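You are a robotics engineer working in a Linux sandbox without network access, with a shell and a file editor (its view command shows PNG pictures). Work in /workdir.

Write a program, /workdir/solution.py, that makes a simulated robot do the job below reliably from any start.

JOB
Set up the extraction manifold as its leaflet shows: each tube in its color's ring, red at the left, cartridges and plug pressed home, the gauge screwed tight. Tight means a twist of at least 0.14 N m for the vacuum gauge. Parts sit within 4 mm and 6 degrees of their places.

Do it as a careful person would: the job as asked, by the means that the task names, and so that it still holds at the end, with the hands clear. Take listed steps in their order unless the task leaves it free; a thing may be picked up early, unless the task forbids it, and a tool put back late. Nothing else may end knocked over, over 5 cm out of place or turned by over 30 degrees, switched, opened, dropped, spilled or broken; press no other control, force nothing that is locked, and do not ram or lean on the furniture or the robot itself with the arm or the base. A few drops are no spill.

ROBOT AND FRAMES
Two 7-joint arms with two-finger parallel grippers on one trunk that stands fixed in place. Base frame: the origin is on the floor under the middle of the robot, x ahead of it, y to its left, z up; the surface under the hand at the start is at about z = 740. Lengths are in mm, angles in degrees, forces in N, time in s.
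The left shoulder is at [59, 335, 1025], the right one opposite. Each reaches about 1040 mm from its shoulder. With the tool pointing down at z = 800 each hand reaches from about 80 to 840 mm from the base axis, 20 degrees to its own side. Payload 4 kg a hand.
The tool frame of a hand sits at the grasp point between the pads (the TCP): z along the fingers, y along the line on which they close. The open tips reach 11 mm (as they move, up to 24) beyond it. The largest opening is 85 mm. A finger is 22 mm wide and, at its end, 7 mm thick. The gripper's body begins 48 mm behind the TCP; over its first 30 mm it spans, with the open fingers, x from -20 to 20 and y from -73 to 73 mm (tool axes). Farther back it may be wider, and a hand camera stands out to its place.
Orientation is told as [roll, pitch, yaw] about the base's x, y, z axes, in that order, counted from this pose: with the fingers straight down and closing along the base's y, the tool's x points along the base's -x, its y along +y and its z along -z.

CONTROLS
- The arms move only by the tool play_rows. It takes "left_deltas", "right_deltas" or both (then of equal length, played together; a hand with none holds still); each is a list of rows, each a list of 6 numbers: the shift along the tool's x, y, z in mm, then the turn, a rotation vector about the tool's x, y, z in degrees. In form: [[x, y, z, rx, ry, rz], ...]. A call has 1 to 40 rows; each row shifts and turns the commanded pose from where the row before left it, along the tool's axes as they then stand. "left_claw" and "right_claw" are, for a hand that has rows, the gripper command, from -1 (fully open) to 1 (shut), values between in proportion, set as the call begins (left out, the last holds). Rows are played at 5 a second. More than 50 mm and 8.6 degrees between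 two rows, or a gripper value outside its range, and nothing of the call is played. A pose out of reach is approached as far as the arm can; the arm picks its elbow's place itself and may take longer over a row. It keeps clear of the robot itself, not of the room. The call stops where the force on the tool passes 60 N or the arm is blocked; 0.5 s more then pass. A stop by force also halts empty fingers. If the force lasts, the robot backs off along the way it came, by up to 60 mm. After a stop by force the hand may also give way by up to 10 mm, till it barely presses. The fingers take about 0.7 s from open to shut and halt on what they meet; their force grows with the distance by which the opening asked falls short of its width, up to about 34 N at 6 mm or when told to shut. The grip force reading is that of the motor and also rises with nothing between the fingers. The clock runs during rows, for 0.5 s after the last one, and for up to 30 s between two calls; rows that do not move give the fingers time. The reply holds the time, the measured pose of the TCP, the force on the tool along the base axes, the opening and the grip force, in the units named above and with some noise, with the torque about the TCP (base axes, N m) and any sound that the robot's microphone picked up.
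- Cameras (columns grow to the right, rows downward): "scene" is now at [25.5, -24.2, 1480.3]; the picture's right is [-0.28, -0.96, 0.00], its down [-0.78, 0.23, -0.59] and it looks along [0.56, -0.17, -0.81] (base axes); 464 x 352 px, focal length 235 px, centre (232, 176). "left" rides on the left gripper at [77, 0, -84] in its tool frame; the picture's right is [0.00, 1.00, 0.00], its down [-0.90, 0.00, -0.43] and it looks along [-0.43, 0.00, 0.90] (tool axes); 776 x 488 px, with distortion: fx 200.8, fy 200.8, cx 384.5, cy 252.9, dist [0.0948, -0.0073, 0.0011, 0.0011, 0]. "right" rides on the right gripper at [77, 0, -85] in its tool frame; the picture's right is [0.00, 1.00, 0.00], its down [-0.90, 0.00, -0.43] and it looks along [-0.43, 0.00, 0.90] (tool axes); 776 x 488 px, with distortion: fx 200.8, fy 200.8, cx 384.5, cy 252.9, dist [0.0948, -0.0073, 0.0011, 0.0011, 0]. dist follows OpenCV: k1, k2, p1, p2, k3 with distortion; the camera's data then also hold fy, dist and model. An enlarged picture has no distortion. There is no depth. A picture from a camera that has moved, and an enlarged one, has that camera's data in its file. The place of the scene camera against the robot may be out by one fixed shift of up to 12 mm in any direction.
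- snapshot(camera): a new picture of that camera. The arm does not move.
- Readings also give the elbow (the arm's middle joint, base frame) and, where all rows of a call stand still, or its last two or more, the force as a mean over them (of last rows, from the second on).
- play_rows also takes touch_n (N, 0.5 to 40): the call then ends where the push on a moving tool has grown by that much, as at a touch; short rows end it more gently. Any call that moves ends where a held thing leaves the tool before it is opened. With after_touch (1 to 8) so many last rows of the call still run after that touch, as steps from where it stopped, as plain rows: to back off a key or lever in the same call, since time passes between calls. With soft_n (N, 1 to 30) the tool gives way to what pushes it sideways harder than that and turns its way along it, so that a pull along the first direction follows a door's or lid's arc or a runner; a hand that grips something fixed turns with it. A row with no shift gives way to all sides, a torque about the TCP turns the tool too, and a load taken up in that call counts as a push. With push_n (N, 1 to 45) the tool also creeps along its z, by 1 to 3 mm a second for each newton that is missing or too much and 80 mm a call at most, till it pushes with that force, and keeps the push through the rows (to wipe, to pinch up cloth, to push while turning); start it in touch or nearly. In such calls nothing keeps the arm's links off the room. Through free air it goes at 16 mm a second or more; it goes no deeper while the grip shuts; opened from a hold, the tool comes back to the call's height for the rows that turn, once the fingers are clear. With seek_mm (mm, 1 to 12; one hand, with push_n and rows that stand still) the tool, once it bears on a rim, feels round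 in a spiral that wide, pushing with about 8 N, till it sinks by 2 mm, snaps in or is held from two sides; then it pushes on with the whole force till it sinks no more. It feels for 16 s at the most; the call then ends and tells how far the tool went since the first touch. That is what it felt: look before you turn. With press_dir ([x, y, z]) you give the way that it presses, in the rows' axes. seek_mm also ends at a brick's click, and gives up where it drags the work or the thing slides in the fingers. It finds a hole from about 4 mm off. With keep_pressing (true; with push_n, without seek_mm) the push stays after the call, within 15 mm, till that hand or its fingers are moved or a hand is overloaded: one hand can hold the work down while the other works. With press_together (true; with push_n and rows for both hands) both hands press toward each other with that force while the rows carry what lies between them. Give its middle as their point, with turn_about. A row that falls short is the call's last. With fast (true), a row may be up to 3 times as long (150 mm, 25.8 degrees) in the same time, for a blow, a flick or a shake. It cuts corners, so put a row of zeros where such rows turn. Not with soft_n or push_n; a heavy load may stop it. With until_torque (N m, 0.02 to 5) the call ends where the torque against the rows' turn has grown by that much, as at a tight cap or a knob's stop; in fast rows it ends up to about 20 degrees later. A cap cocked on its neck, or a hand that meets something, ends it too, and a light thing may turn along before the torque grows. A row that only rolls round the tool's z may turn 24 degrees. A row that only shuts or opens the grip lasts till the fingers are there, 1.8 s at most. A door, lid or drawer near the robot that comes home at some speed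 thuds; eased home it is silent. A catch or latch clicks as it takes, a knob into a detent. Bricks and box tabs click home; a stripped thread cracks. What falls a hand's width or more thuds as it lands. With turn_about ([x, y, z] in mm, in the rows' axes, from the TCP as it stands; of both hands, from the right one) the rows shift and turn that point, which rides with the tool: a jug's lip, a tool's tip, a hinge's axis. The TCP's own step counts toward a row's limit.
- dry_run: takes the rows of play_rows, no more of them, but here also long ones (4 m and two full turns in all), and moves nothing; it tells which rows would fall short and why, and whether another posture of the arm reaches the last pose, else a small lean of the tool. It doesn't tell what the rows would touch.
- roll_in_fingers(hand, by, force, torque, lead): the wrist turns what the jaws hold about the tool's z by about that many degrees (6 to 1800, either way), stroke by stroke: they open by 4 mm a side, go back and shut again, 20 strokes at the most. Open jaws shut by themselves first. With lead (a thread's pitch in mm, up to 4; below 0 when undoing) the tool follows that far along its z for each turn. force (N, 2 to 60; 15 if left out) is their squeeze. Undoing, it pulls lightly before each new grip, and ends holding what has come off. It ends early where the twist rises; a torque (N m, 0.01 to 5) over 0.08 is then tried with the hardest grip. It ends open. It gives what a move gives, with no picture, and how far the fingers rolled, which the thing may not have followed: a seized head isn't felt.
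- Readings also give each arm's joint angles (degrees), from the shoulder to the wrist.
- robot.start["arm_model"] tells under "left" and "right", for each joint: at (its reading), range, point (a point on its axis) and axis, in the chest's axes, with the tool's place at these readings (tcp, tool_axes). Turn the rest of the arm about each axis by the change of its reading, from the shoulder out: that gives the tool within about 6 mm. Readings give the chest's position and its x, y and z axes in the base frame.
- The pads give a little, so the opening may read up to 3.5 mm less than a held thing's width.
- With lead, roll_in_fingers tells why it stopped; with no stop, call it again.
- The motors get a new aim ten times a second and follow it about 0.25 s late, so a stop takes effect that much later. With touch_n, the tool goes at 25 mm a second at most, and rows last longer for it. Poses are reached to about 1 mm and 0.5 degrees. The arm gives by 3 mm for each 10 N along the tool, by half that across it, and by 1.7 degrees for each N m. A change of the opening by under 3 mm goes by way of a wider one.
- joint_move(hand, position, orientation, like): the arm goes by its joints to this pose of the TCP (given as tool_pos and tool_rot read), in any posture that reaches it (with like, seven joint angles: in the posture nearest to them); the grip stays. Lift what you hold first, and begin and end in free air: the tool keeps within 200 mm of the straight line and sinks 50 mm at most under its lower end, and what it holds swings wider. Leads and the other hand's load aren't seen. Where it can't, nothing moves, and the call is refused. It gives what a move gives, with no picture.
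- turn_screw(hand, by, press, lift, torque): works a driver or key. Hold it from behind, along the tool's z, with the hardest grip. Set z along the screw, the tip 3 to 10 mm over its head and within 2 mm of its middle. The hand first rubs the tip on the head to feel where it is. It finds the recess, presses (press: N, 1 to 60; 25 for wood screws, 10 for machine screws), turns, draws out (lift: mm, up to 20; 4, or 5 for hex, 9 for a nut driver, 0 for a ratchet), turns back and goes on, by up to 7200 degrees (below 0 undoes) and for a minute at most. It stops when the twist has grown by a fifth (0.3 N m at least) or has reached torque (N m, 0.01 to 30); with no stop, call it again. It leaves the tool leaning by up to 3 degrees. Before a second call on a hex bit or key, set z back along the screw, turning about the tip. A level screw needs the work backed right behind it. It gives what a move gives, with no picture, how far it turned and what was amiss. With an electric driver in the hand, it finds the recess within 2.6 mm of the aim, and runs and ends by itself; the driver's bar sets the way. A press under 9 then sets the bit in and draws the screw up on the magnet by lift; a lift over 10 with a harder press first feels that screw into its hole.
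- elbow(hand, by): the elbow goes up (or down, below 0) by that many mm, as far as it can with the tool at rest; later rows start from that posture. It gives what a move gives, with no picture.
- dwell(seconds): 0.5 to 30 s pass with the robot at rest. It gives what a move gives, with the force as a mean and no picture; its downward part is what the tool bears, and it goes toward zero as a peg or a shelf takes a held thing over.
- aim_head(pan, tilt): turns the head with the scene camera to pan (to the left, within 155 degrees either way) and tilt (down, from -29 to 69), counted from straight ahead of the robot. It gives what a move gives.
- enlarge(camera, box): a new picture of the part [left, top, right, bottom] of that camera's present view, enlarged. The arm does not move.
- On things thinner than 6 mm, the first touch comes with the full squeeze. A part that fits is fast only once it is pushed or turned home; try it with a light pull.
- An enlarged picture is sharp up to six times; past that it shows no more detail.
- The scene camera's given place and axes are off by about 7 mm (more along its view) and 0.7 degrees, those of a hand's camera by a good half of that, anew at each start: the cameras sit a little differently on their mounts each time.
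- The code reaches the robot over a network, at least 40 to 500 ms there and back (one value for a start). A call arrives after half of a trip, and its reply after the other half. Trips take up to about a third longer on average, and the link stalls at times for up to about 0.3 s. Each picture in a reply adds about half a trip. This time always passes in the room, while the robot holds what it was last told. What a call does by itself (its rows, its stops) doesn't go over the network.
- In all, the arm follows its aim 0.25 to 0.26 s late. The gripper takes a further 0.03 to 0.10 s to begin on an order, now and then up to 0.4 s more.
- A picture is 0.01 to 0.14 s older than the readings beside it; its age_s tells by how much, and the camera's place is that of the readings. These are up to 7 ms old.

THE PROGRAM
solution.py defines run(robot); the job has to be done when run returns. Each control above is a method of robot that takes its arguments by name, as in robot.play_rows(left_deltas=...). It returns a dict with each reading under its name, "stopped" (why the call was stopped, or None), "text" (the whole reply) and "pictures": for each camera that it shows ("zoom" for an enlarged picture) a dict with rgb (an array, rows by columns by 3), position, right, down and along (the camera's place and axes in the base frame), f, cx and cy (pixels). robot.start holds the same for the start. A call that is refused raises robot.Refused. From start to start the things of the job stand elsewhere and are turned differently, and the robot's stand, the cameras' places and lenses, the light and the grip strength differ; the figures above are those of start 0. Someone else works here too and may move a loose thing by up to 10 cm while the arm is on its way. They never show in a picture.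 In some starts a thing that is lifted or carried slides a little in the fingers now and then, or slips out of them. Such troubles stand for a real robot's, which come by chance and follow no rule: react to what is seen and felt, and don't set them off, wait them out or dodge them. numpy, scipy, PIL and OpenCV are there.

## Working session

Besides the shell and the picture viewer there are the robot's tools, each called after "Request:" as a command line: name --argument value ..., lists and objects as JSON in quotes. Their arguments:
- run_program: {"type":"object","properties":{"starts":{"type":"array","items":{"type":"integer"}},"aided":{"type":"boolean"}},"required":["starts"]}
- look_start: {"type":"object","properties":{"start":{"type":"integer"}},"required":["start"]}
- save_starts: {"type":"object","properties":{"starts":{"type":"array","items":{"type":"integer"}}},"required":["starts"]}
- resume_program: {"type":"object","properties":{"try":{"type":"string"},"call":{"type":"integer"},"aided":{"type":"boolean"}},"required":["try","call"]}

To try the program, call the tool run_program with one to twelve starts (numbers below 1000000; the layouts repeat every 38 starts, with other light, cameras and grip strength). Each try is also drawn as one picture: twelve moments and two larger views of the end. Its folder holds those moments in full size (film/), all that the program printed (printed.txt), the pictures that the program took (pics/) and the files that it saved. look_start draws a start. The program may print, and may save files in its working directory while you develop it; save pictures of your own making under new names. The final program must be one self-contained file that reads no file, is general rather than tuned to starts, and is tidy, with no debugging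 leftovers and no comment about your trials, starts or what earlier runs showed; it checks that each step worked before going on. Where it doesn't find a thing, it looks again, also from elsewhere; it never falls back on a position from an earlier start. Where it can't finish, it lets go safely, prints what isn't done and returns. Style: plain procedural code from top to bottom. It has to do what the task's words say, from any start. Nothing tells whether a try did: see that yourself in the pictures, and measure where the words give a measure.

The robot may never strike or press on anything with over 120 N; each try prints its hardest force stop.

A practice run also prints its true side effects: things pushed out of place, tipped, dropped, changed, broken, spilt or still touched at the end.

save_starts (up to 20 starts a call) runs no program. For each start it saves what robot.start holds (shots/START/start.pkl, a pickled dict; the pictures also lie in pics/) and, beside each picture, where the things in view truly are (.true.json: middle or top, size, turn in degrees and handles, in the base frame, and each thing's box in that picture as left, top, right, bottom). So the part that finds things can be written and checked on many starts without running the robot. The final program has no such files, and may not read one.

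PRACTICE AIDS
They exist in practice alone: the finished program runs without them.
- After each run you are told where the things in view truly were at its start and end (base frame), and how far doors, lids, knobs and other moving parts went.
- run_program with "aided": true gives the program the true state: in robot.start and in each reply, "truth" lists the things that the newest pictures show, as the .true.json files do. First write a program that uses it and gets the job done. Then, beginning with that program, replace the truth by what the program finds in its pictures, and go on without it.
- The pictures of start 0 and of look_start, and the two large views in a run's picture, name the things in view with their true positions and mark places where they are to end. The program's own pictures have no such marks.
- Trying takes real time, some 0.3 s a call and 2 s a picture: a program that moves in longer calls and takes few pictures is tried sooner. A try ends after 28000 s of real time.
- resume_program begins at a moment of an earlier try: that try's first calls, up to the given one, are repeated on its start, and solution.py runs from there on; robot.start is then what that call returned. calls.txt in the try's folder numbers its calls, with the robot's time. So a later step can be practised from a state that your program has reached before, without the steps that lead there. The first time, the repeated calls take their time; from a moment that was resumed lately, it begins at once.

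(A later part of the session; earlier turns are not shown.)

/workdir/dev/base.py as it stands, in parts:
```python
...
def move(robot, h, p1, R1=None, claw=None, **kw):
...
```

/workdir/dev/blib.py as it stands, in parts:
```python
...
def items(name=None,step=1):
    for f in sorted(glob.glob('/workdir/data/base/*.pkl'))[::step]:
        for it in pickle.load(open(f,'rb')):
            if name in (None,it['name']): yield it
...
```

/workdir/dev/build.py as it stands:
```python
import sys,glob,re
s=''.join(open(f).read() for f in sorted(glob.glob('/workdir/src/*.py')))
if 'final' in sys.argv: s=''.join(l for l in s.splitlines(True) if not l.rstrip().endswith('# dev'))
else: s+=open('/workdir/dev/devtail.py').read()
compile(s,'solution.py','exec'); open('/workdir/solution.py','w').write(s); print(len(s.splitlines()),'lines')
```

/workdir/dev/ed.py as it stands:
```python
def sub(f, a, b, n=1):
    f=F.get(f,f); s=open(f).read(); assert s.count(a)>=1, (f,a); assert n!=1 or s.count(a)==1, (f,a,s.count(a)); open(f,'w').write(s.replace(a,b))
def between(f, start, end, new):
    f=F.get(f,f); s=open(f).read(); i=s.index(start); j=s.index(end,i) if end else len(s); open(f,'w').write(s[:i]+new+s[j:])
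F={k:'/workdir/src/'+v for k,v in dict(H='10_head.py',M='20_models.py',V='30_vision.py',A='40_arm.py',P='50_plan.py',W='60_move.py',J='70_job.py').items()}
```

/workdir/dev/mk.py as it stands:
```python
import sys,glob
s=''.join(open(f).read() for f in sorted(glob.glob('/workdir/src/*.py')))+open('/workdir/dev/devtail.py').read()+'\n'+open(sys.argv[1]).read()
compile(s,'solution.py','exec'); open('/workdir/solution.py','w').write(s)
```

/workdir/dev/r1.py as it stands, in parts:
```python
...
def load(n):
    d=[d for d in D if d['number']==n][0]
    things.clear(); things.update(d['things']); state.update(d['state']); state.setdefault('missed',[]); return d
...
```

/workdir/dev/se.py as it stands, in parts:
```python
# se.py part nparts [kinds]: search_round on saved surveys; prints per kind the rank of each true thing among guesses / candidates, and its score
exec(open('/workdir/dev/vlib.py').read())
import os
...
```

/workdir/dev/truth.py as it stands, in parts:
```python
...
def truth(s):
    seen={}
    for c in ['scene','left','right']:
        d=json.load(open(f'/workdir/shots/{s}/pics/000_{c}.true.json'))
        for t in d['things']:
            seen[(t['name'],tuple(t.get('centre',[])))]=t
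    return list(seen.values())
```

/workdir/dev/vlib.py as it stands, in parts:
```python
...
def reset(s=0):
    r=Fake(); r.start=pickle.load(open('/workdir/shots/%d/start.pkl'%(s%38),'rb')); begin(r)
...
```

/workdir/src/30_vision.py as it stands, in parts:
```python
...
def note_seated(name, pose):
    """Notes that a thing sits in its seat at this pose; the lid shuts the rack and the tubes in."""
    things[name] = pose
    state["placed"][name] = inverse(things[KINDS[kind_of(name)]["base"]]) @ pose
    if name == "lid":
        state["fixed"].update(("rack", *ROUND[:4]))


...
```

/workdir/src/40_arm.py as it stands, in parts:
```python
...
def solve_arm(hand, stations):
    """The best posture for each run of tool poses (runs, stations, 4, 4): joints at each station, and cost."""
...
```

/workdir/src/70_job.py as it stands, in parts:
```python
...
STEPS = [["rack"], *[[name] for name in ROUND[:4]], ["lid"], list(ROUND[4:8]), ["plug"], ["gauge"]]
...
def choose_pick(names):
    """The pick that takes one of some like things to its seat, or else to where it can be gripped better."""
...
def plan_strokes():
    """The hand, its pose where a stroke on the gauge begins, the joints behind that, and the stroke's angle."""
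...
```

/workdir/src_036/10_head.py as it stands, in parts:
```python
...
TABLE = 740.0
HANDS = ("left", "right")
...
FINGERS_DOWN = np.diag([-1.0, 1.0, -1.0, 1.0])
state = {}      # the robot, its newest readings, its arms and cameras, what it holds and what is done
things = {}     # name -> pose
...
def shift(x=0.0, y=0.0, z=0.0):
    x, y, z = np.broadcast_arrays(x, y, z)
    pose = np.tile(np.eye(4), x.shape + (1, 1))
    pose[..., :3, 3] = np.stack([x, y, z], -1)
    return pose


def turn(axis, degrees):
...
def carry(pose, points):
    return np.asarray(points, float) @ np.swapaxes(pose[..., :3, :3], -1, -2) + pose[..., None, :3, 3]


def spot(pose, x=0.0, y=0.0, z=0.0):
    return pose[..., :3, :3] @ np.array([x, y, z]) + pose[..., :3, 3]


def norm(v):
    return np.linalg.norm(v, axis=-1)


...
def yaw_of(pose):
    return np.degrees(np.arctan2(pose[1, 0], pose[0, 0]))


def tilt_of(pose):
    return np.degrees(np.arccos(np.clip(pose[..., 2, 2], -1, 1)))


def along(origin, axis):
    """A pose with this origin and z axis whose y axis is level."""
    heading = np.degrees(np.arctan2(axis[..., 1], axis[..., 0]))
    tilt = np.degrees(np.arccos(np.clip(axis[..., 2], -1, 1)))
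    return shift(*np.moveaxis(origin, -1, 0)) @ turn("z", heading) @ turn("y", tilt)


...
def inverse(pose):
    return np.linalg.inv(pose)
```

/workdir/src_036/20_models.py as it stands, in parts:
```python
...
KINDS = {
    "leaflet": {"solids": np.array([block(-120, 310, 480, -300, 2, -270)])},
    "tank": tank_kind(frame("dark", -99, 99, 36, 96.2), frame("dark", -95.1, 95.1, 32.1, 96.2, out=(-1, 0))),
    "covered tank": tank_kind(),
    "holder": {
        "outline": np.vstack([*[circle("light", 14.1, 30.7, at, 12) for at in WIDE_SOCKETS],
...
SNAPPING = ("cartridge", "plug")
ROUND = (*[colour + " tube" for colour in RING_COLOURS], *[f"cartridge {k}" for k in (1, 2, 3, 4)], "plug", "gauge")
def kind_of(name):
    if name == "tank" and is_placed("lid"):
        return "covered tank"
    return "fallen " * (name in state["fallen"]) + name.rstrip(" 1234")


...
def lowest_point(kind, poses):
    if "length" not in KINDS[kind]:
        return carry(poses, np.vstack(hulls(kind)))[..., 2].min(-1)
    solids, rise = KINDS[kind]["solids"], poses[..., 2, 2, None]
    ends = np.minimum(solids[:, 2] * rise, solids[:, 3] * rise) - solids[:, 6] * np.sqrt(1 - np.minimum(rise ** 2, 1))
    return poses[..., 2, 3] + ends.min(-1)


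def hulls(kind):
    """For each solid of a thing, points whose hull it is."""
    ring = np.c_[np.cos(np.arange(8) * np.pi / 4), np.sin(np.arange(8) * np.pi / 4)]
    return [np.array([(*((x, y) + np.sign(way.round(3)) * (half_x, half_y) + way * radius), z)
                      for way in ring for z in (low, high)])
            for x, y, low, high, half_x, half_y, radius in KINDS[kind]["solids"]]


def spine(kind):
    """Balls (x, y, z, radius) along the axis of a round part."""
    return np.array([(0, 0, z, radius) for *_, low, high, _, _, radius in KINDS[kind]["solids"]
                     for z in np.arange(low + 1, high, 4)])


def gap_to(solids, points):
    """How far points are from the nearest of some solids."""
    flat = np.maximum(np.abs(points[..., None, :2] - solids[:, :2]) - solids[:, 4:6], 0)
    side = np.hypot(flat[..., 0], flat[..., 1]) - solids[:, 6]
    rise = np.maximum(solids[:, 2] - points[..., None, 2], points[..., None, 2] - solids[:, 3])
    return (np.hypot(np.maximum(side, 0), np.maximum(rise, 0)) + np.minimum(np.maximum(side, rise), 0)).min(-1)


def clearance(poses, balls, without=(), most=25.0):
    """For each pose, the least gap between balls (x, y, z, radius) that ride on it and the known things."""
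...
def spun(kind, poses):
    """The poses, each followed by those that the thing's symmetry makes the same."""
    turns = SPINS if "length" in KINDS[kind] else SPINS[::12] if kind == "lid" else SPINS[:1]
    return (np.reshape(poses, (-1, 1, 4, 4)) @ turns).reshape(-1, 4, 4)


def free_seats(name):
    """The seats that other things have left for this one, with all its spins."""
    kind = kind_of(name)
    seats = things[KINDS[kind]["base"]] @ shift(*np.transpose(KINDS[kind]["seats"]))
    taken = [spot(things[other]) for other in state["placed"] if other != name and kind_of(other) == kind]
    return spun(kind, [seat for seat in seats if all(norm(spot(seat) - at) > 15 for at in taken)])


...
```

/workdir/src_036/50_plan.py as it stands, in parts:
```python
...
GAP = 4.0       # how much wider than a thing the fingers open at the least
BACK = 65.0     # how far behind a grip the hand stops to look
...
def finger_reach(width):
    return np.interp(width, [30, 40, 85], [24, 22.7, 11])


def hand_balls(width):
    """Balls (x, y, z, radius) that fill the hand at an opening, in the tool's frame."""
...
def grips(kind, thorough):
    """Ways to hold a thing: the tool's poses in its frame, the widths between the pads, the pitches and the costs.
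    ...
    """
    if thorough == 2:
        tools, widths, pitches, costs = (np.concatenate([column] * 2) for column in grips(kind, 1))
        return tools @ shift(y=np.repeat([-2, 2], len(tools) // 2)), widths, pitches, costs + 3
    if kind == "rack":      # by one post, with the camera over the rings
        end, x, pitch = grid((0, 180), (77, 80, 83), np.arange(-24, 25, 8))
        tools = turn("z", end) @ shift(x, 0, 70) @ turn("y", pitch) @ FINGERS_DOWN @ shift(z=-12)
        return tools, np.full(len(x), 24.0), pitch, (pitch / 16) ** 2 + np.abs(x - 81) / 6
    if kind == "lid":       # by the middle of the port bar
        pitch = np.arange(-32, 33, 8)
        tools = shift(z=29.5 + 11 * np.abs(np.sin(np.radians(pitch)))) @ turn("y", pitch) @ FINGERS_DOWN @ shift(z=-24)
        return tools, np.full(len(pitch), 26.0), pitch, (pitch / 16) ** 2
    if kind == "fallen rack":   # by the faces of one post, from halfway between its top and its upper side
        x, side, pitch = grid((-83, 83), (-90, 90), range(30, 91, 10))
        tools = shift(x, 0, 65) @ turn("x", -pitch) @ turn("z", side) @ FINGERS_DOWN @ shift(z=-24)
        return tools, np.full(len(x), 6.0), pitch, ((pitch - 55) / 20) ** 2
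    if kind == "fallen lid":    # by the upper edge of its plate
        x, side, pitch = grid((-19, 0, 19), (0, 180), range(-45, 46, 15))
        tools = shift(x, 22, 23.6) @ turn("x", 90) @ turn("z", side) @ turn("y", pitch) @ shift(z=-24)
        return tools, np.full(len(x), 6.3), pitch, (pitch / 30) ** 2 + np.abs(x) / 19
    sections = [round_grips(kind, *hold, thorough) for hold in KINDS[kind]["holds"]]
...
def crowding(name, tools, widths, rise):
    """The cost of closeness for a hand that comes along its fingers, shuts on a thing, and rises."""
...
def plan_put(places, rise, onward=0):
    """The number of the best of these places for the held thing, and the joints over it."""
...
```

View /tmp/m.png

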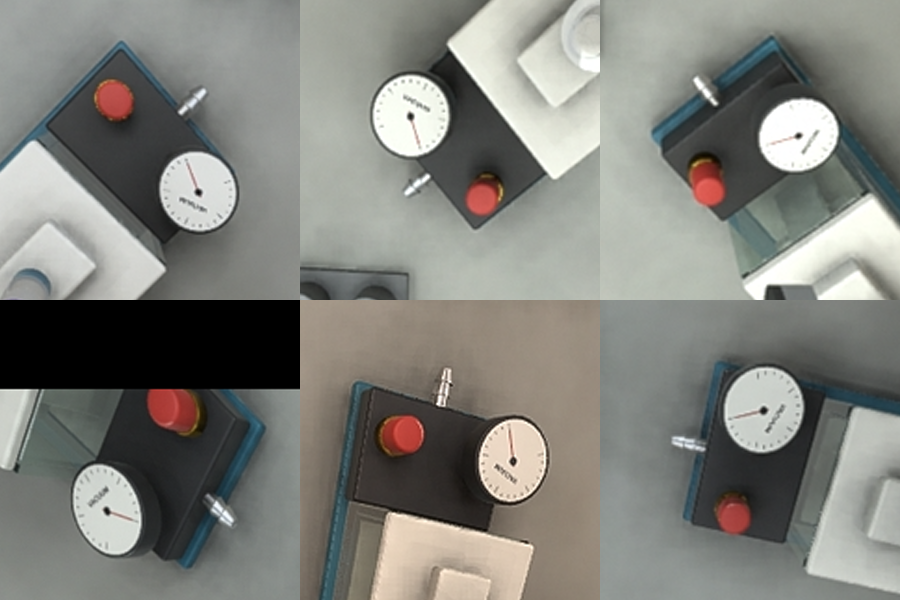

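```bash
cd /workdir; cat runs/0{22,23,27,28,32,36,38}_*/printed.txt | grep "Trying again" | sed 's/[0-9]//g' | sort | uniq -c | sort -rn; python - <<'EOF'
import glob,pickle,numpy as np
np.set_printoptions(suppress=True,precision=0,linewidth=200)
L={}
for r in sorted(glob.glob('/workdir/data/surv/*')):
    D=pickle.load(open(r+'/d.pkl','rb')); L.setdefault(int(r.split('start')[1])%38,[]).append((len(D),len(D[-1]['things'])))
print(sorted(L.items()))
# moves by someone: things whose pose changed between surveys without being held
for r in sorted(glob.glob('/workdir/runs/0[23][0-9]_*')):
    if r.split('/')[-1][:3] not in ('022','023','027','028','032','036'): continue
    try: D=pickle.load(open(r+'/dumps.pkl','rb'))
    except Exception: continue
    held=set(); last={}
    for d in D:
        if d['state']['held']: held.add(d['state']['held'])
        for n,p in d['things'].items():
            if n in last and n not in held and n!='leaflet' and np.linalg.norm(p[:3,3]-last[n][:3,3])>20:
                a=last[n]; ax=0 if n in('tank','lid','rack','holder') else 2
                dy=np.degrees(np.arctan2(p[1,ax],p[0,ax])-np.arctan2(a[1,ax],a[0,ax]))
                print(r[-12:],n,a[:3,3],'->',p[:3,3],'d %.0f'%np.linalg.norm(p[:3,3]-a[:3,3]),'yaw %.0f'%((dy+180)%360-180))
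            last[n]=p
EOF
```

```text
     48 Trying again: the lid is not in sight.
     18 Trying again: there is no room to put the cartridge  down.
     13 Trying again: no grip reaches the lid.
      9 Trying again: the cartridge  has slid in the fingers.
      6 Trying again: the lid is not where it was.
      5 Trying again: the rack is not where it was.
      5 Trying again: the cartridge  may not sit in its place.
      5 Trying again: the cartridge  does not go in.
      4 Trying again: the plug has moved.
      4 Trying again: the fingers did not get hold of the cartridge .
      3 Trying again: the rack has slid in the fingers.
      3 Trying again: the gauge has slipped out of the fingers.
      3 Trying again: the gauge has slid in the fingers.
      3 Trying again: the fingers did not get hold of the rack.
      3 Trying again: the cartridge  is not where it was.
      3 Trying again: the arm was held up on its way.
      2 Trying again: the red tube is not where it was.
      2 Trying again: the rack is not in sight.
      2 Trying again: the rack has slipped out of the fingers.
      2 Trying again: the plug does not go in.
      2 Trying again: the fingers did not get hold of the lid.
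      2 Trying again: the cartridge  has slipped out of the fingers.
      2 Trying again: something is in the way of the cartridge .
      2 Trying again: no grip reaches the red tube.
      1 Trying again: the yellow tube does not go in.
      1 Trying again: the way to the lid is blocked.
      1 Trying again: the rack does not go in.
      1 Trying again: the lid has slipped out of the fingers.
      1 Trying again: the gauge is not where it was.
      1 Trying again: the gauge has moved.
      1 Trying again: the fingers did not get hold of the red tube.
      1 Trying again: the fingers did not get hold of the plug.
      1 Trying again: the fingers did not get hold of the gauge.
      1 Trying again: the blue tube does not go in.
[(0, [(9, 15), (9, 15), (9, 15)]), (1, [(9, 15)]), (2, [(9, 15)]), (3, [(9, 15)]), (4, [(9, 14)]), (5, [(9, 15)]), (6, [(9, 15), (9, 15)]), (7, [(9, 15), (9, 15)]), (8, [(9, 15)]), (9, [(9, 15)]), (10, [(9, 15), (9, 15)]), (11, [(9, 15)]), (12, [(9, 15), (9, 15)]), (13, [(9, 15), (9, 15)]), (14, [(9, 15)]), (15, [(9, 15), (9, 15)]), (16, [(9, 15)]), (17, [(9, 14), (9, 15)]), (18, [(9, 15)]), (19, [(9, 15), (9, 15)]), (20, [(9, 15)]), (21, [(9, 15)]), (22, [(9, 15)]), (23, [(9, 15)]), (24, [(9, 15)]), (25, [(9, 15)]), (26, [(9, 15)]), (27, [(9, 15)]), (28, [(9, 14)]), (29, [(9, 15)]), (30, [(9, 14)]), (31, [(9, 15)]), (32, [(9, 15)]), (33, [(9, 15)]), (34, [(9, 15)]), (35, [(9, 15)]), (36, [(9, 15)]), (37, [(9, 15)])]
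/022_start55 lid [ 670. -114.  740.] -> [ 694. -162.  740.] d 54 yaw -0
/022_start64 cartridge 2 [648. 101. 744.] -> [648.  92. 762.] d 20 yaw 89
/023_start39 gauge [730. 232. 741.] -> [787. 266. 743.] d 66 yaw 28
/023_start42 rack [ 406. -329.  740.] -> [ 426. -259.  740.] d 73 yaw 1
/023_start47 rack [ 479. -395.  740.] -> [ 508. -441.  740.] d 55 yaw -0
/023_start49 plug [720.  29. 748.] -> [682. -70. 746.] d 106 yaw -149
/027_start45 rack [ 666. -502.  740.] -> [ 673. -445.  740.] d 57 yaw 1
/027_start58 rack [ 513. -460.  740.] -> [ 480. -545.  740.] d 92 yaw -0
/027_start60 cartridge 3 [665. -89. 748.] -> [ 640. -241.  747.] d 153 yaw 151
/028_start65 lid [665. -91. 740.] -> [ 622. -162.  740.] d 83 yaw 6
/028_start72 cartridge 4 [737. -35. 754.] -> [ 759. -387.  746.] d 352 yaw -174
032_start115 rack [ 560. -423.  740.] -> [ 609. -350.  740.] d 88 yaw -0
032_start115 gauge [730. 231. 739.] -> [734. 225. 761.] d 22 yaw -55
032_start119 gauge [698. 221. 743.] -> [610. 240. 777.] d 97 yaw -179
032_start120 lid [ 737. -122.  740.] -> [691. -88. 740.] d 57 yaw -179
032_start122 lid [ 745. -107.  740.] -> [675. -93. 740.] d 72 yaw 3
032_start128 lid [ 710. -112.  740.] -> [655. -64. 740.] d 73 yaw -180
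036_start158 cartridge 3 [754.  19. 748.] -> [650. -78. 747.] d 142 yaw -145
036_start162 rack [ 724. -389.  740.] -> [ 673. -402.  740.] d 53 yaw -0
036_start169 rack [ 466. -305.  740.] -> [ 566. -307.  740.] d 100 yaw -0
036_start181 cartridge 3 [574. -62. 747.] -> [ 514. -137.  748.] d 96 yaw -32
```

```bash
cd /workdir; cat > dev/mc.py <<'EOF'
# mc.py part n names [count]: moves a thing by 50..100 mm in every layout and checks that its step (for the tank: all steps) can be planned
exec(open('/workdir/dev/vlib.py').read())
def worlds():
    W={}
    for r in sorted(glob.glob('/workdir/data/surv/*')):
        d=pickle.load(open(r+'/d.pkl','rb'))[-1]['things']; s=int(r.split('start')[1])%38
        if s not in W or len(d)>len(W[s]): W[s]=d
    return W
def skin(name):
    c=np.vstack(hulls(kind_of(name))); p=np.vstack([c*(a,b,1) for a in (1,.75,.5,.25,0) for b in (1,.5)]); return np.c_[p,np.zeros(len(p))]
def seat_all(upto):
    for names in STEPS:
        for n in names:
            if n==upto or (upto in names and 'cartridge' in n): return
            if n in things: note_seated(n,free_seats(n)[0]); state['fixed'].update([n]*(kind_of(n) in SNAPPING))
def step(names):
    """'' direct, 'w' by way of a waiting place, 'X' none"""
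    try: p=choose_pick(names)
    except Setback: return 'X',np.inf
    n=p['name']; state.update(held=n,hand=p['hand'],width=p['width'],grip=inverse(p['tool'])@things[n])
    k,_=plan_put(free_seats(n),KINDS[kind_of(n)]['rise']) if n in names else (None,None); state['held']=None
    return ('.' if k is not None else 'w'),p['cost']
def cases(name,part,n,count):
    for s,W in sorted(worlds().items())[part::n]:
        rng=np.random.default_rng(s)
        if name not in W: continue
        got=0
        for _ in range(60):
            reset(s); things.update({k:v.copy() for k,v in W.items()}); state['attempt']=1
            if name not in('tank','holder'): seat_all(name)
            a,r=rng.uniform(0,360),rng.uniform(50,100); move=shift(*spot(turn('z',a),r)); p=move@things[name]
            if name in ROUND:
                if 8<tilt_of(p)<80 or (kind_of(name)=='cartridge' and tilt_of(p)<8): p=along(spot(p),spot(turn('z',rng.uniform(0,360))@turn('y',87),z=1))
                p=shift(z=TABLE-lowest_point(kind_of(name),p))@p
            riders=[o for o in ROUND if name=='holder' and o in things and gap_to(KINDS['holder']['solids'][:1]+[0,0,0,30,0,0,0],carry(inverse(things['holder']),[spot(things[o])]))[0]<0]
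            if clearance(p,skin(name),[name]+riders)<4: continue
            things[name]=p
            for o in riders: things[o]=move@things[o]
            yield s,p
            got+=1
            if got>=count: break
if sys.argv[0].endswith('mc.py'):
  count=int(sys.argv[4]) if len(sys.argv)>4 else 8
  for name in sys.argv[3].split(','):
    name=name.replace('_',' '); R=[]; t=time.time()
    for s,p in cases(name,int(sys.argv[1]),int(sys.argv[2]),count):
        if name in('tank','holder'):
            r=''
            for names in STEPS[:1+(4 if name=='holder' else 9)]:
                for o in names:
                    if o in things:
                        r+=step([o])[0]; note_seated(o,free_seats(o)[0])
            try: name=='holder' or plan_strokes()
            except Setback: r+='SX'
            c=0
        else: r,c=step([name])
        R.append('X' if 'X' in r else 'w' if 'w' in r else '.')
        if 'X' in r or (name=='tank' and 'w' in r): print(' ',name,s,r,spot(p).round(),'yaw %.0f'%yaw_of(p),flush=True)
    print(name,len(R),'X',R.count('X'),'w',R.count('w'),'%.0fs'%(time.time()-t),flush=True)
EOF
export OMP_NUM_THREADS=1 OPENBLAS_NUM_THREADS=1; (timeout 560 python dev/mc.py 0 2 lid,rack,gauge,plug 8 > /tmp/a0.txt 2>&1 &  timeout 560 python dev/mc.py 1 2 lid,rack,gauge,plug 8 > /tmp/a1.txt 2>&1; wait); cat /tmp/a0.txt /tmp/a1.txt | cut -c1-100
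```

```text
  lid 4 X [ 630. -121.  740.] yaw -85
  lid 4 X [623. -23. 740.] yaw -85
  lid 4 X [621. -28. 740.] yaw -85
  lid 6 X [ 766. -217.  740.] yaw -85
  lid 6 X [ 765. -169.  740.] yaw -85
  lid 10 X [ 768. -137.  740.] yaw -85
  lid 10 X [ 765. -179.  740.] yaw -85
  lid 14 X [649. -67. 740.] yaw -101
lid 152 X 8 w 0 67s
rack 152 X 0 w 0 48s
gauge 136 X 0 w 9 261s
  plug 4 X [831.  99. 740.] yaw 0
  lid 37 X [ 770. -159.  740.] yaw -85
  lid 37 X [ 766. -222.  740.] yaw -85
lid 152 X 2 w 0 71s
rack 152 X 0 w 0 42s
gauge 152 X 0 w 6 276s
```

```bash
cd /workdir; export OMP_NUM_THREADS=1 OPENBLAS_NUM_THREADS=1; cat > /tmp/t.py <<'EOF'
exec(open('/workdir/dev/mc.py').read())
W=worlds()
for s,xy in [(1,(771,-118)),(4,(630,-121)),(4,(623,-23)),(6,(766,-217)),(10,(768,-137)),(14,(649,-67))]:
    reset(s); things.update({k:v.copy() for k,v in W[s].items()}); seat_all('lid'); things['lid'][:2,3]=xy
    tools,widths,pitches,gc=grips('lid',0); poses=spun('lid',things['lid'])
    T=(poses[:,None]@tools).reshape(-1,4,4); w=np.tile(widths,2)
    print(s,xy,'yaw %.0f'%yaw_of(things['lid']),'leaflet',spot(things['leaflet']),'tank',spot(things['tank']),'%.0f'%yaw_of(things['tank']))
    print('  room',crowding('lid',T,w,45).round(1))
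    for o in things:
        if o!='lid':
            g=clearance(T[4:5],hand_balls(w[4:5]+GAP),[x for x in things if x!=o])
            if g[0]<10: print('    ',o,g)
    st=np.stack([T@shift(z=-BACK),T,shift(z=45)@T],1)
    for h in HANDS: print('  ',h,solve_arm(h,st)[1].round(1))
EOF
python /tmp/t.py; python - <<'EOF'
import sys; sys.path.insert(0,'/workdir')
from dev.truth import truth
print([t for t in truth(1) if 'lid' in t['name']])
EOF
```

```text
1 (771, -118) yaw -89 leaflet [823.45  27.99 744.5 ] tank [ 559.94 -119.11  740.02] -58
  room [0.1 0.1 0.1 0.1 0.1 0.1 0.1 0.1 0.1 0.1 0.1 0.1 0.1 0.1 0.1 0.1 0.1 0.1]
   left [inf inf inf inf inf inf inf inf inf inf inf inf inf inf inf inf inf inf]
   right [inf inf inf inf inf inf inf 1.3 0.7 0.7 1.3 inf inf inf inf inf inf inf]
4 (630, -121) yaw -85 leaflet [ 734.84 -160.    744.5 ] tank [537.23 -66.94 740.01] -86
  room [inf inf inf inf inf inf inf inf inf inf inf inf inf inf inf inf inf inf]
     tank [-3.53]
   left [0.1 0.  0.  0.2 inf inf inf inf inf inf inf inf inf inf 0.2 0.  0.  0.1]
   right [0.1 0.  0.  0.  0.  0.  0.  0.  0.  0.  0.  0.  0.  0.  0.  0.  0.  0.1]
4 (623, -23) yaw -85 leaflet [ 734.84 -160.    744.5 ] tank [537.23 -66.94 740.01] -86
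  room [inf inf inf inf inf inf inf inf inf inf inf inf inf inf inf inf inf inf]
     tank [-3.42]
   left [0.1 0.  0.  0.  0.  0.6 inf inf inf inf inf inf 0.6 0.  0.  0.  0.  0.1]
   right [inf inf 0.1 0.  0.  0.  0.  0.  0.  0.  0.  0.  0.  0.  0.  0.1 inf inf]
6 (766, -217) yaw -85 leaflet [ 817.67 -100.    744.5 ] tank [565.07 -98.19 740.04] -71
  room [0.1 0.1 0.1 0.1 0.1 0.1 0.1 0.1 0.1 0.1 0.1 0.1 0.1 0.1 0.1 0.1 0.1 0.1]
   left [inf inf inf inf inf inf inf inf inf inf inf inf inf inf inf inf inf inf]
   right [inf inf inf inf inf inf inf inf inf inf inf inf inf inf inf inf inf inf]
10 (768, -137) yaw -85 leaflet [ 817.2 -116.   744.5] tank [ 502.44 -115.02  740.06] 161
  room [0.1 0.1 0.1 0.1 0.1 0.1 0.1 0.1 0.1 0.1 0.1 0.1 0.1 0.1 0.1 0.1 0.1 0.1]
   left [inf inf inf inf inf inf inf inf inf inf inf inf inf inf inf inf inf inf]
   right [inf inf inf inf inf inf inf inf inf inf inf inf inf inf inf inf inf inf]
14 (649, -67) yaw -101 leaflet [ 817.67 -100.    744.5 ] tank [554.86 -82.58 740.02] -99
  room [inf inf inf inf inf inf inf inf inf inf inf inf inf inf inf inf inf inf]
     tank [-1.22]
   left [0.  0.  0.  0.2 inf inf inf inf inf inf inf inf inf inf 0.2 0.  0.  0. ]
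   right [inf inf inf 0.  0.  0.  0.  0.  0.1 0.1 0.  0.  0.  0.  0.  inf inf inf]
[{'name': 'manifold lid', 'centre': [736.0, -61.0, 767.0], 'size': [200.0, 74.0, 54.0], 'yaw': 91.0, 'tilt': 0, 'foot_top_z': [740.0, 794.0], 'box': [396, 290, 491, 323]}]
```

```bash
cd /workdir; cat > /tmp/e.py <<'EOF'
exec(open('/workdir/dev/ed.py').read())
between('P','    if kind == "lid":       # by the middle','    if kind == "fallen rack"','''    if kind == "lid":       # across the middle of the port bar or, where that cannot be, along it by two ports
        pitch = np.arange(-32, 33, 8)
        dip = np.abs(np.sin(np.radians(pitch)))
        by_bar = shift(z=29.5 + 11 * dip) @ turn("y", pitch) @ FINGERS_DOWN @ shift(z=-24)
        by_ports = (turn("z", 90) @ shift(z=43 + (11 - np.abs(pitch) / 6) * dip) @ turn("y", pitch) @ FINGERS_DOWN
                    @ shift(pitch / 6, 0, -finger_reach(53)))
        return (np.concatenate([by_bar, by_ports]), np.repeat([26.0, 53.0], len(pitch)), np.tile(pitch, 2),
                np.r_[(pitch / 16) ** 2, (pitch / 16) ** 2 + 8])
''')
EOF
python /tmp/e.py; cat > /tmp/t.py <<'EOF'
exec(open('/workdir/dev/vlib.py').read())
T,w,p,c=grips('lid',0)
for t,ww,pp in list(zip(T,w,p))[9:]:
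    r=finger_reach(ww); print(pp,carry(t,[(-11,26,r),(11,26,r)]).round(1).tolist())
EOF
python /tmp/t.py; export OMP_NUM_THREADS=1 OPENBLAS_NUM_THREADS=1; (timeout 560 python dev/mc.py 0 2 lid 16 > /tmp/a0.txt 2>&1 &  timeout 560 python dev/mc.py 1 2 lid 16 > /tmp/a1.txt 2>&1; wait); cat /tmp/a0.txt /tmp/a1.txt | cut -c1-100
cat > dev/x_ports.py <<'EOF'
STEPS[:] = [["lid"]]
plain_grips = grips
def grips(kind, thorough):
    tools, widths, pitches, costs = plain_grips(kind, thorough)
    if kind == "lid":
        want = [0, 16, 24][int(abs(state["robot"].start["pictures"]["left"]["f"]) * 1000) % 3]
        costs = np.where(widths > 40, (np.abs(np.abs(pitches) - want)) / 2, 40)
    return tools, widths, pitches, costs
def tighten(): state["tight"] = 1
EOF
python dev/mk.py dev/x_ports.py
```

```text
-32 [[-26.0, 13.9, 54.7], [-26.0, -4.8, 43.0]]
-24 [[-26.0, 13.7, 51.9], [-26.0, -6.4, 43.0]]
-16 [[-26.0, 13.1, 49.1], [-26.0, -8.0, 43.0]]
-8 [[-26.0, 12.2, 46.1], [-26.0, -9.6, 43.0]]
0 [[-26.0, 11.0, 43.0], [-26.0, -11.0, 43.0]]
8 [[-26.0, 9.6, 43.0], [-26.0, -12.2, 46.1]]
16 [[-26.0, 8.0, 43.0], [-26.0, -13.1, 49.1]]
24 [[-26.0, 6.4, 43.0], [-26.0, -13.7, 51.9]]
32 [[-26.0, 4.8, 43.0], [-26.0, -13.9, 54.7]]
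lid 298 X 0 w 0 137s
lid 294 X 0 w 0 138s
```

Request:
run_program --starts '[191,196,200,204]' --aided true

```text
start 191: the program ran to its end; ended at 126 s after 42 calls; force stops 0; side effects: none; picture: runs/039_start191/film.png
truly, at the start (base frame, mm): glass manifold tank middle [574.0, -142.0, 788.0], turned -58.0 degrees; tube rack middle [560.0, -423.0, 780.0], turned -34.0 degrees; manifold lid middle [736.0, -60.0, 767.0], turned 91.0 degrees; red collection tube middle [648.0, 155.0, 782.0], turned -90.0 degrees; yellow collection tube middle [560.0, 154.0, 782.0], turned -90.0 degrees; green collection tube middle [692.0, 155.0, 782.0], turned -90.0 degrees; blue collection tube middle [604.0, 155.0, 782.0], turned -90.0 degrees; extraction cartridge middle [375.0, 27.0, 749.0], turned -117.0 degrees; extraction cartridge middle [594.0, 27.0, 749.0], turned 89.0 degrees; extraction cartridge middle [650.0, 109.0, 782.0], turned -90.0 degrees; extraction cartridge middle [694.0, 109.0, 782.0], turned -90.0 degrees; vacuum gauge middle [730.0, 232.0, 758.0], turned -122.0 degrees; vent plug middle [742.0, 107.0, 765.0], turned -90.0 degrees; parts holder middle [652.0, 131.0, 756.0], turned -90.0 degrees
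truly, at the end (base frame, mm): glass manifold tank middle [574.0, -142.0, 788.0], turned -58.0 degrees; tube rack middle [560.0, -423.0, 780.0], turned -34.0 degrees; manifold lid middle [560.0, -120.0, 844.0], turned 123.0 degrees; red collection tube middle [648.0, 155.0, 782.0], turned -90.0 degrees; yellow collection tube middle [560.0, 154.0, 782.0], turned -90.0 degrees; green collection tube middle [692.0, 155.0, 782.0], turned -90.0 degrees; blue collection tube middle [604.0, 155.0, 782.0], turned -90.0 degrees; extraction cartridge middle [375.0, 27.0, 749.0], turned -117.0 degrees; extraction cartridge middle [594.0, 27.0, 749.0], turned 89.0 degrees; extraction cartridge middle [650.0, 109.0, 782.0], turned -90.0 degrees; extraction cartridge middle [694.0, 109.0, 782.0], turned -90.0 degrees; vacuum gauge middle [730.0, 232.0, 758.0], turned -122.0 degrees; vent plug middle [742.0, 107.0, 765.0], turned -90.0 degrees; cover nut middle [625.0, -622.0, 847.0], turned -90.0 degrees; pump head cover middle [625.0, -680.0, 838.0], turned -90.0 degrees; rotor spider middle [619.0, -680.0, 833.0], turned -90.0 degrees
The manifold is set up; the gauge is tight at 1.00 N m.

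start 196: the program ran to its end; ended at 115 s after 42 calls; force stops 0; side effects: none; picture: runs/039_start196/film.png
truly, at the start (base frame, mm): glass manifold tank middle [575.0, -123.0, 788.0], turned -71.0 degrees; tube rack middle [621.0, -372.0, 780.0], turned 49.0 degrees; manifold lid middle [737.0, -123.0, 767.0], turned -85.0 degrees; red collection tube middle [655.0, 148.0, 782.0], turned -90.0 degrees; yellow collection tube middle [567.0, 148.0, 782.0], turned -90.0 degrees; green collection tube middle [699.0, 148.0, 782.0], turned -90.0 degrees; blue collection tube middle [611.0, 148.0, 782.0], turned -90.0 degrees; extraction cartridge middle [426.0, -1.0, 749.0], turned -83.0 degrees; extraction cartridge middle [633.0, 133.0, 753.0], turned 1.0 degrees; extraction cartridge middle [716.0, 25.0, 749.0], turned -100.0 degrees; extraction cartridge middle [701.0, 102.0, 782.0], turned -90.0 degrees; vacuum gauge middle [748.0, 204.0, 758.0], turned -172.0 degrees; parts holder middle [659.0, 124.0, 756.0], turned -90.0 degrees
truly, at the end (base frame, mm): glass manifold tank middle [575.0, -123.0, 788.0], turned -71.0 degrees; tube rack middle [621.0, -372.0, 780.0], turned 49.0 degrees; manifold lid middle [566.0, -99.0, 844.0], turned -71.0 degrees; red collection tube middle [655.0, 148.0, 782.0], turned -90.0 degrees; yellow collection tube middle [567.0, 148.0, 782.0], turned -90.0 degrees; green collection tube middle [699.0, 148.0, 782.0], turned -90.0 degrees; blue collection tube middle [611.0, 148.0, 782.0], turned -90.0 degrees; extraction cartridge middle [426.0, -1.0, 749.0], turned -83.0 degrees; extraction cartridge middle [633.0, 133.0, 753.0], turned 1.0 degrees; extraction cartridge middle [716.0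, 25.0, 749.0], turned -100.0 degrees; extraction cartridge middle [701.0, 102.0, 782.0], turned -90.0 degrees; vacuum gauge middle [748.0, 204.0, 758.0], turned -172.0 degrees; cover nut middle [625.0, -622.0, 847.0], turned -90.0 degrees; pump head cover middle [625.0, -680.0, 838.0], turned -90.0 degrees; rotor spider middle [619.0, -680.0, 833.0], turned -90.0 degrees; cover nut middle [625.0, -738.0, 847.0], turned -90.0 degrees
The manifold is set up; the gauge is tight at 1.00 N m.

start 200: the program ran to its end; ended at 120 s after 42 calls; force stops 0; side effects: none; picture: runs/039_start200/film.png
truly, at the start (base frame, mm): glass manifold tank middle [477.0, -106.0, 788.0], turned 161.0 degrees; tube rack middle [725.0, -388.0, 780.0], turned -123.0 degrees; manifold lid middle [711.0, -120.0, 767.0], turned 95.0 degrees; red collection tube middle [658.0, 178.0, 782.0], turned -81.0 degrees; yellow collection tube middle [571.0, 164.0, 782.0], turned -81.0 degrees; green collection tube middle [701.0, 184.0, 782.0], turned -81.0 degrees; blue collection tube middle [614.0, 171.0, 782.0], turned -81.0 degrees; extraction cartridge middle [468.0, 101.0, 749.0], turned -134.0 degrees; extraction cartridge middle [623.0, 125.0, 782.0], turned -81.0 degrees; extraction cartridge middle [667.0, 133.0, 782.0], turned -81.0 degrees; extraction cartridge middle [687.0, 44.0, 749.0], turned -66.0 degrees; vacuum gauge middle [763.0, 171.0, 763.0], turned -70.0 degrees; vent plug middle [787.0, -12.0, 754.0], turned -112.0 degrees; parts holder middle [665.0, 155.0, 756.0], turned -81.0 degrees
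truly, at the end (base frame, mm): glass manifold tank middle [477.0, -106.0, 788.0], turned 161.0 degrees; tube rack middle [725.0, -388.0, 780.0], turned -123.0 degrees; manifold lid middle [504.0, -114.0, 844.0], turned 161.0 degrees; red collection tube middle [658.0, 178.0, 782.0], turned -81.0 degrees; yellow collection tube middle [571.0, 164.0, 782.0], turned -81.0 degrees; green collection tube middle [701.0, 184.0, 782.0], turned -81.0 degrees; blue collection tube middle [614.0, 171.0, 782.0], turned -81.0 degrees; extraction cartridge middle [468.0, 101.0, 749.0], turned -134.0 degrees; extraction cartridge middle [623.0, 125.0, 782.0], turned -81.0 degrees; extraction cartridge middle [667.0, 133.0, 782.0], turned -81.0 degrees; extraction cartridge middle [687.0, 44.0, 749.0], turned -66.0 degrees; vacuum gauge middle [763.0, 171.0, 763.0], turned -70.0 degrees; vent plug middle [787.0, -12.0, 754.0], turned -112.0 degrees; cover nut middle [625.0, -622.0, 847.0], turned -90.0 degrees; pump head cover middle [625.0, -680.0, 838.0], turned -90.0 degrees; rotor spider middle [619.0, -680.0, 833.0], turned -90.0 degrees
The manifold is set up; the gauge is tight at 1.00 N m.

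start 204: the program ran to its end; ended at 116 s after 42 calls; force stops 0; side effects: none; picture: runs/039_start204/film.png
truly, at the start (base frame, mm): glass manifold tank middle [551.0, -109.0, 788.0], turned -99.0 degrees; tube rack middle [707.0, -341.0, 780.0], turned 157.0 degrees; manifold lid middle [710.0, -112.0, 767.0], turned -101.0 degrees; red collection tube middle [684.0, 144.0, 782.0], turned -95.0 degrees; yellow collection tube middle [596.0, 151.0, 782.0], turned -95.0 degrees; green collection tube middle [728.0, 141.0, 782.0], turned -95.0 degrees; blue collection tube middle [640.0, 148.0, 782.0], turned -95.0 degrees; extraction cartridge middle [442.0, 104.0, 749.0], turned 179.0 degrees; extraction cartridge middle [639.0, 101.0, 782.0], turned -95.0 degrees; extraction cartridge middle [683.0, 98.0, 782.0], turned -94.0 degrees; extraction cartridge middle [726.0, 94.0, 782.0], turned -95.0 degrees; vacuum gauge middle [804.0, 173.0, 758.0], turned 95.0 degrees; parts holder middle [686.0, 120.0, 756.0], turned -95.0 degrees
truly, at the end (base frame, mm): glass manifold tank middle [551.0, -109.0, 788.0], turned -99.0 degrees; tube rack middle [707.0, -341.0, 780.0], turned 157.0 degrees; manifold lid middle [555.0, -83.0, 844.0], turned -99.0 degrees; red collection tube middle [684.0, 144.0, 782.0], turned -95.0 degrees; yellow collection tube middle [596.0, 151.0, 782.0], turned -95.0 degrees; green collection tube middle [728.0, 141.0, 782.0], turned -95.0 degrees; blue collection tube middle [640.0, 148.0, 782.0], turned -95.0 degrees; extraction cartridge middle [442.0, 104.0, 749.0], turned 179.0 degrees; extraction cartridge middle [639.0, 101.0, 782.0], turned -95.0 degrees; extraction cartridge middle [683.0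, 98.0, 782.0], turned -94.0 degrees; extraction cartridge middle [726.0, 94.0, 782.0], turned -95.0 degrees; vacuum gauge middle [804.0, 173.0, 758.0], turned 95.0 degrees; vent plug middle [731.0, 39.0, 754.0], turned 143.0 degrees; pump head cover middle [625.0, -680.0, 838.0], turned -90.0 degrees; rotor spider middle [619.0, -680.0, 833.0], turned -90.0 degrees; cover nut middle [625.0, -738.0, 847.0], turned -90.0 degrees
The manifold is set up; the gauge is tight at 1.00 N m.
```

```bash
cd /workdir; for s in 191 196 200 204; do grep -E "PICK|at lid|grip|held|track|lowered|confirm" runs/039_start$s/log.txt | cut -c1-210; echo; done
```

```text
[18 50] PICK lid right cost 0.7 w 53.0 tilt 16 part [736.3 -60.3 740.1] pitch 16
[23 79] track lid [[1.04, 0.97]] [-0.3 -0.  -0. ] 23
[25 85] at lid [-0.2  0.2  0.3 -0.   0.  -0.1] [-0.3 -0.7  0.1] opening 65.0
[26 87] grip 53.0 27.7 [-0.8  0.1  0.2]
[33 101] held held lid [[0.8, 1.0], [0.9, 0.4]] [46 15 27 23 42 46 44 27 24 15] 0 [ 0.1  0.1 -0.5  0.1  0.6  0.2] 32
[33 101] track tank [[1.06, 0.31], [0.83, 0.91]] [ 0.4 -0.9  0.1] 32
[36 113] lowered 0.6 off [0.2 0. ] [ 0.   0.2 -2.1] True
[40 118] confirm lid 1.05 0.98 [ 0.4  0.6  0.2  1.2 -0.   0.4] 40

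[18 47] PICK lid right cost 0.5 w 53.0 tilt 16 part [ 736.1 -122.9  740. ] pitch 16
[23 74] track lid [[1.08, 0.96]] [ 0.3  0.3 -0. ] 23
[25 79] at lid [-1.3  0.5 -0.8 -0.1  0.2 -0.1] [ 0.2  0.  -0.5] opening 65.0
[26 81] grip 52.7 33.4 [ 0.6 -0.3  0.1]
[33 94] held held lid [[0.87, 1.0], [0.65, 0.39]] [42 15 16 19 43 42 39 24 21 14] 0 [ 0.  -0.5 -0.4 -0.   1.3  0. ] 32
[33 94] track tank [[0.87, 0.65], [0.2, 1.0]] [ 0.4 -0.4  0. ] 32
[36 104] lowered 0.5 off [-0.1 -0.4] [ 0.2 -0.5  0.3] True
[40 108] confirm lid 1.08 0.98 [ 0.3  0.5  0.4  1.  -0.1 -0. ] 40

[18 48] PICK lid right cost 0.7 w 53.0 tilt 16 part [ 710.8 -120.   740. ] pitch 16
[23 74] track lid [[1.06, 0.96]] [-0.4  0.1 -0. ] 23
[25 80] at lid [-0.   0.  -0.4 -0.1  0.1  0.1] [0.2 0.  0.1] opening 65.0
[26 82] grip 52.8 24.7 [-0.6 -0.4 -0.2]
[33 98] held held lid [[0.83, 1.0], [0.8, 0.75]] [67 41 48 49 64 67 58 54 29 22] 0 [ 0.2  0.1 -0.5  0.1  1.3 -0.2] 32
[33 98] track tank [[0.95, 0.31], [0.83, 1.0]] [ 0.6 -0.7  0.1] 32
[36 108] lowered 0.8 off [0.4 0.5] [ 0.3 -0.3 -1.2] True
[40 112] confirm lid 1.07 0.97 [ 0.3  1.4 -0.3  1.2  0.   0.1] 40

[18 47] PICK lid right cost 0.4 w 53.0 tilt 16 part [ 709.7 -112.2  740. ] pitch 16
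[23 73] track lid [[1.06, 0.97]] [ 0.1 -0.1 -0. ] 23
[25 79] at lid [-0.7  0.1 -0.5 -0.2 -0.   0.1] [0.1 0.5 0.2] opening 65.0
[26 81] grip 52.7 29.8 [-0.7 -0.5 -0.4]
[33 94] held held lid [[0.87, 1.0], [0.79, 0.33]] [41 11 14 16 26 41 34 19 15 13] 0 [-0.4  0.1  0.1  0.3 -0.8  0.1] 32
[33 94] track tank [[1.0, 0.37], [0.85, 0.95]] [ 0.1 -0.8  0. ] 32
[36 104] lowered 0.4 off [ 0.2 -0.8] [-0.1 -0.3 -2.2] True
[40 109] confirm lid 1.07 0.98 [-0.3 -0.7  0.6 -1.  -0.   0. ] 40
```

```bash
cd /workdir; export OMP_NUM_THREADS=1 OPENBLAS_NUM_THREADS=1; grep -l "red tube is not where" runs/*/printed.txt; (python dev/mc.py 0 2 plug,cartridge_3,cartridge_4,red_tube,holder,tank 5 > /tmp/a0.txt 2>&1 &  python dev/mc.py 1 2 plug,cartridge_3,cartridge_4,red_tube,holder,tank 5 > /tmp/a1.txt 2>&1; wait); cat /tmp/a0.txt /tmp/a1.txt | cut -c1-100
```

```text
runs/022_start38/printed.txt
Still running in the background as job /tmp/bash_jobs.1000/99b1597dd5fe (pid 11396).
```

```bash
cat /tmp/bash_jobs.1000/99b1597dd5fe/rc 2>/dev/null; pgrep -af mc.py; cat /tmp/a0.txt /tmp/a1.txt | cut -c1-100
```

```text
plug 90 X 0 w 8 378s
  cartridge 3 32 X [532. -89. 747.] yaw 180
cartridge 3 95 X 1 w 0 254s
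cartridge 4 95 X 0 w 0 220s
red tube 95 X 0 w 0 131s
holder 43 X 0 w 0 307s
  tank 0 ..........w. [ 482. -165.  740.] yaw -84
  tank 0 ..........w. [ 570. -157.  740.] yaw -84
  tank 0 ..........w. [ 582. -152.  740.] yaw -84
  tank 0 ..........w. [ 600. -170.  740.] yaw -84
  tank 0 ..........w. [ 485. -122.  740.] yaw -84
Traceback (most recent call last):
  File "/workdir/dev/mc.py", line 53, in <module>
    try: name=='holder' or plan_strokes()
                           ~~~~~~~~~~~~^^
  File "/workdir/src/70_job.py", line 329, in plan_strokes
    centre = shift(*spot(things["gauge"], z=27)) @ turn("z", yaw_of(things["tank"]))
                         ~~~~~~^^^^^^^^^
KeyError: 'gauge'
plug 95 X 0 w 8 526s
cartridge 3 95 X 0 w 1 268s
cartridge 4 95 X 0 w 3 215s
red tube 95 X 0 w 0 124s
holder 32 X 0 w 0 271s
```

```bash
cd /workdir; export OMP_NUM_THREADS=1 OPENBLAS_NUM_THREADS=1; sed -i "s/try: name=='holder' or plan_strokes()/try: name=='holder' or 'gauge' not in things or plan_strokes()/" dev/mc.py; cat > /tmp/t.py <<'EOF'
exec(open('/workdir/dev/mc.py').read())
for s,p in cases('cartridge 3',32,100,5):
    loc=inverse(things['tank'])@p
    print(spot(loc),spot(loc,z=75),step(['cartridge 3']),{o:float(clearance(p,spine('cartridge'),[x for x in things if x!=o]).round(1)) for o in things if o!='cartridge 3' and clearance(p,spine('cartridge'),[x for x in things if x!=o])<24})
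EOF
python /tmp/t.py; cat /tmp/a1.txt | tail -30
```

```text
[ 242.69 -169.5     7.24] [ 309.83 -202.7    11.16] ('.', np.float64(3.988785024739393)) {'holder': 14.2}
[202.48 -50.93   7.25] [277.22 -46.14  11.17] ('.', np.float64(3.363258217898976)) {}
[ 253.89 -165.47    7.24] [ 325.71 -186.71   11.16] ('.', np.float64(3.5710974819464556)) {'holder': 23.2}
[ 109.11 -163.35    7.24] [127.02 -90.62  11.17] ('.', np.float64(4.793752757151947)) {'holder': 17.9, 'cartridge 4': 19.5}
[139.92 -79.21   7.25] [175.66 -13.4   11.17] ('X', inf) {'tank': -5.7, 'holder': 14.8}
plug 95 X 0 w 8 526s
cartridge 3 95 X 0 w 1 268s
cartridge 4 95 X 0 w 3 215s
red tube 95 X 0 w 0 124s
holder 32 X 0 w 0 271s
```

```bash
cd /workdir; python dev/build.py final; python dev/lint.py; cp solution.py final_040.py; cp -r src src_040; md5sum solution.py
```

```text
1910 lines
long [] blank 0 dev 0
unused top {'run'}
93431035853728a3d3bba1e0a0348264  solution.py
```

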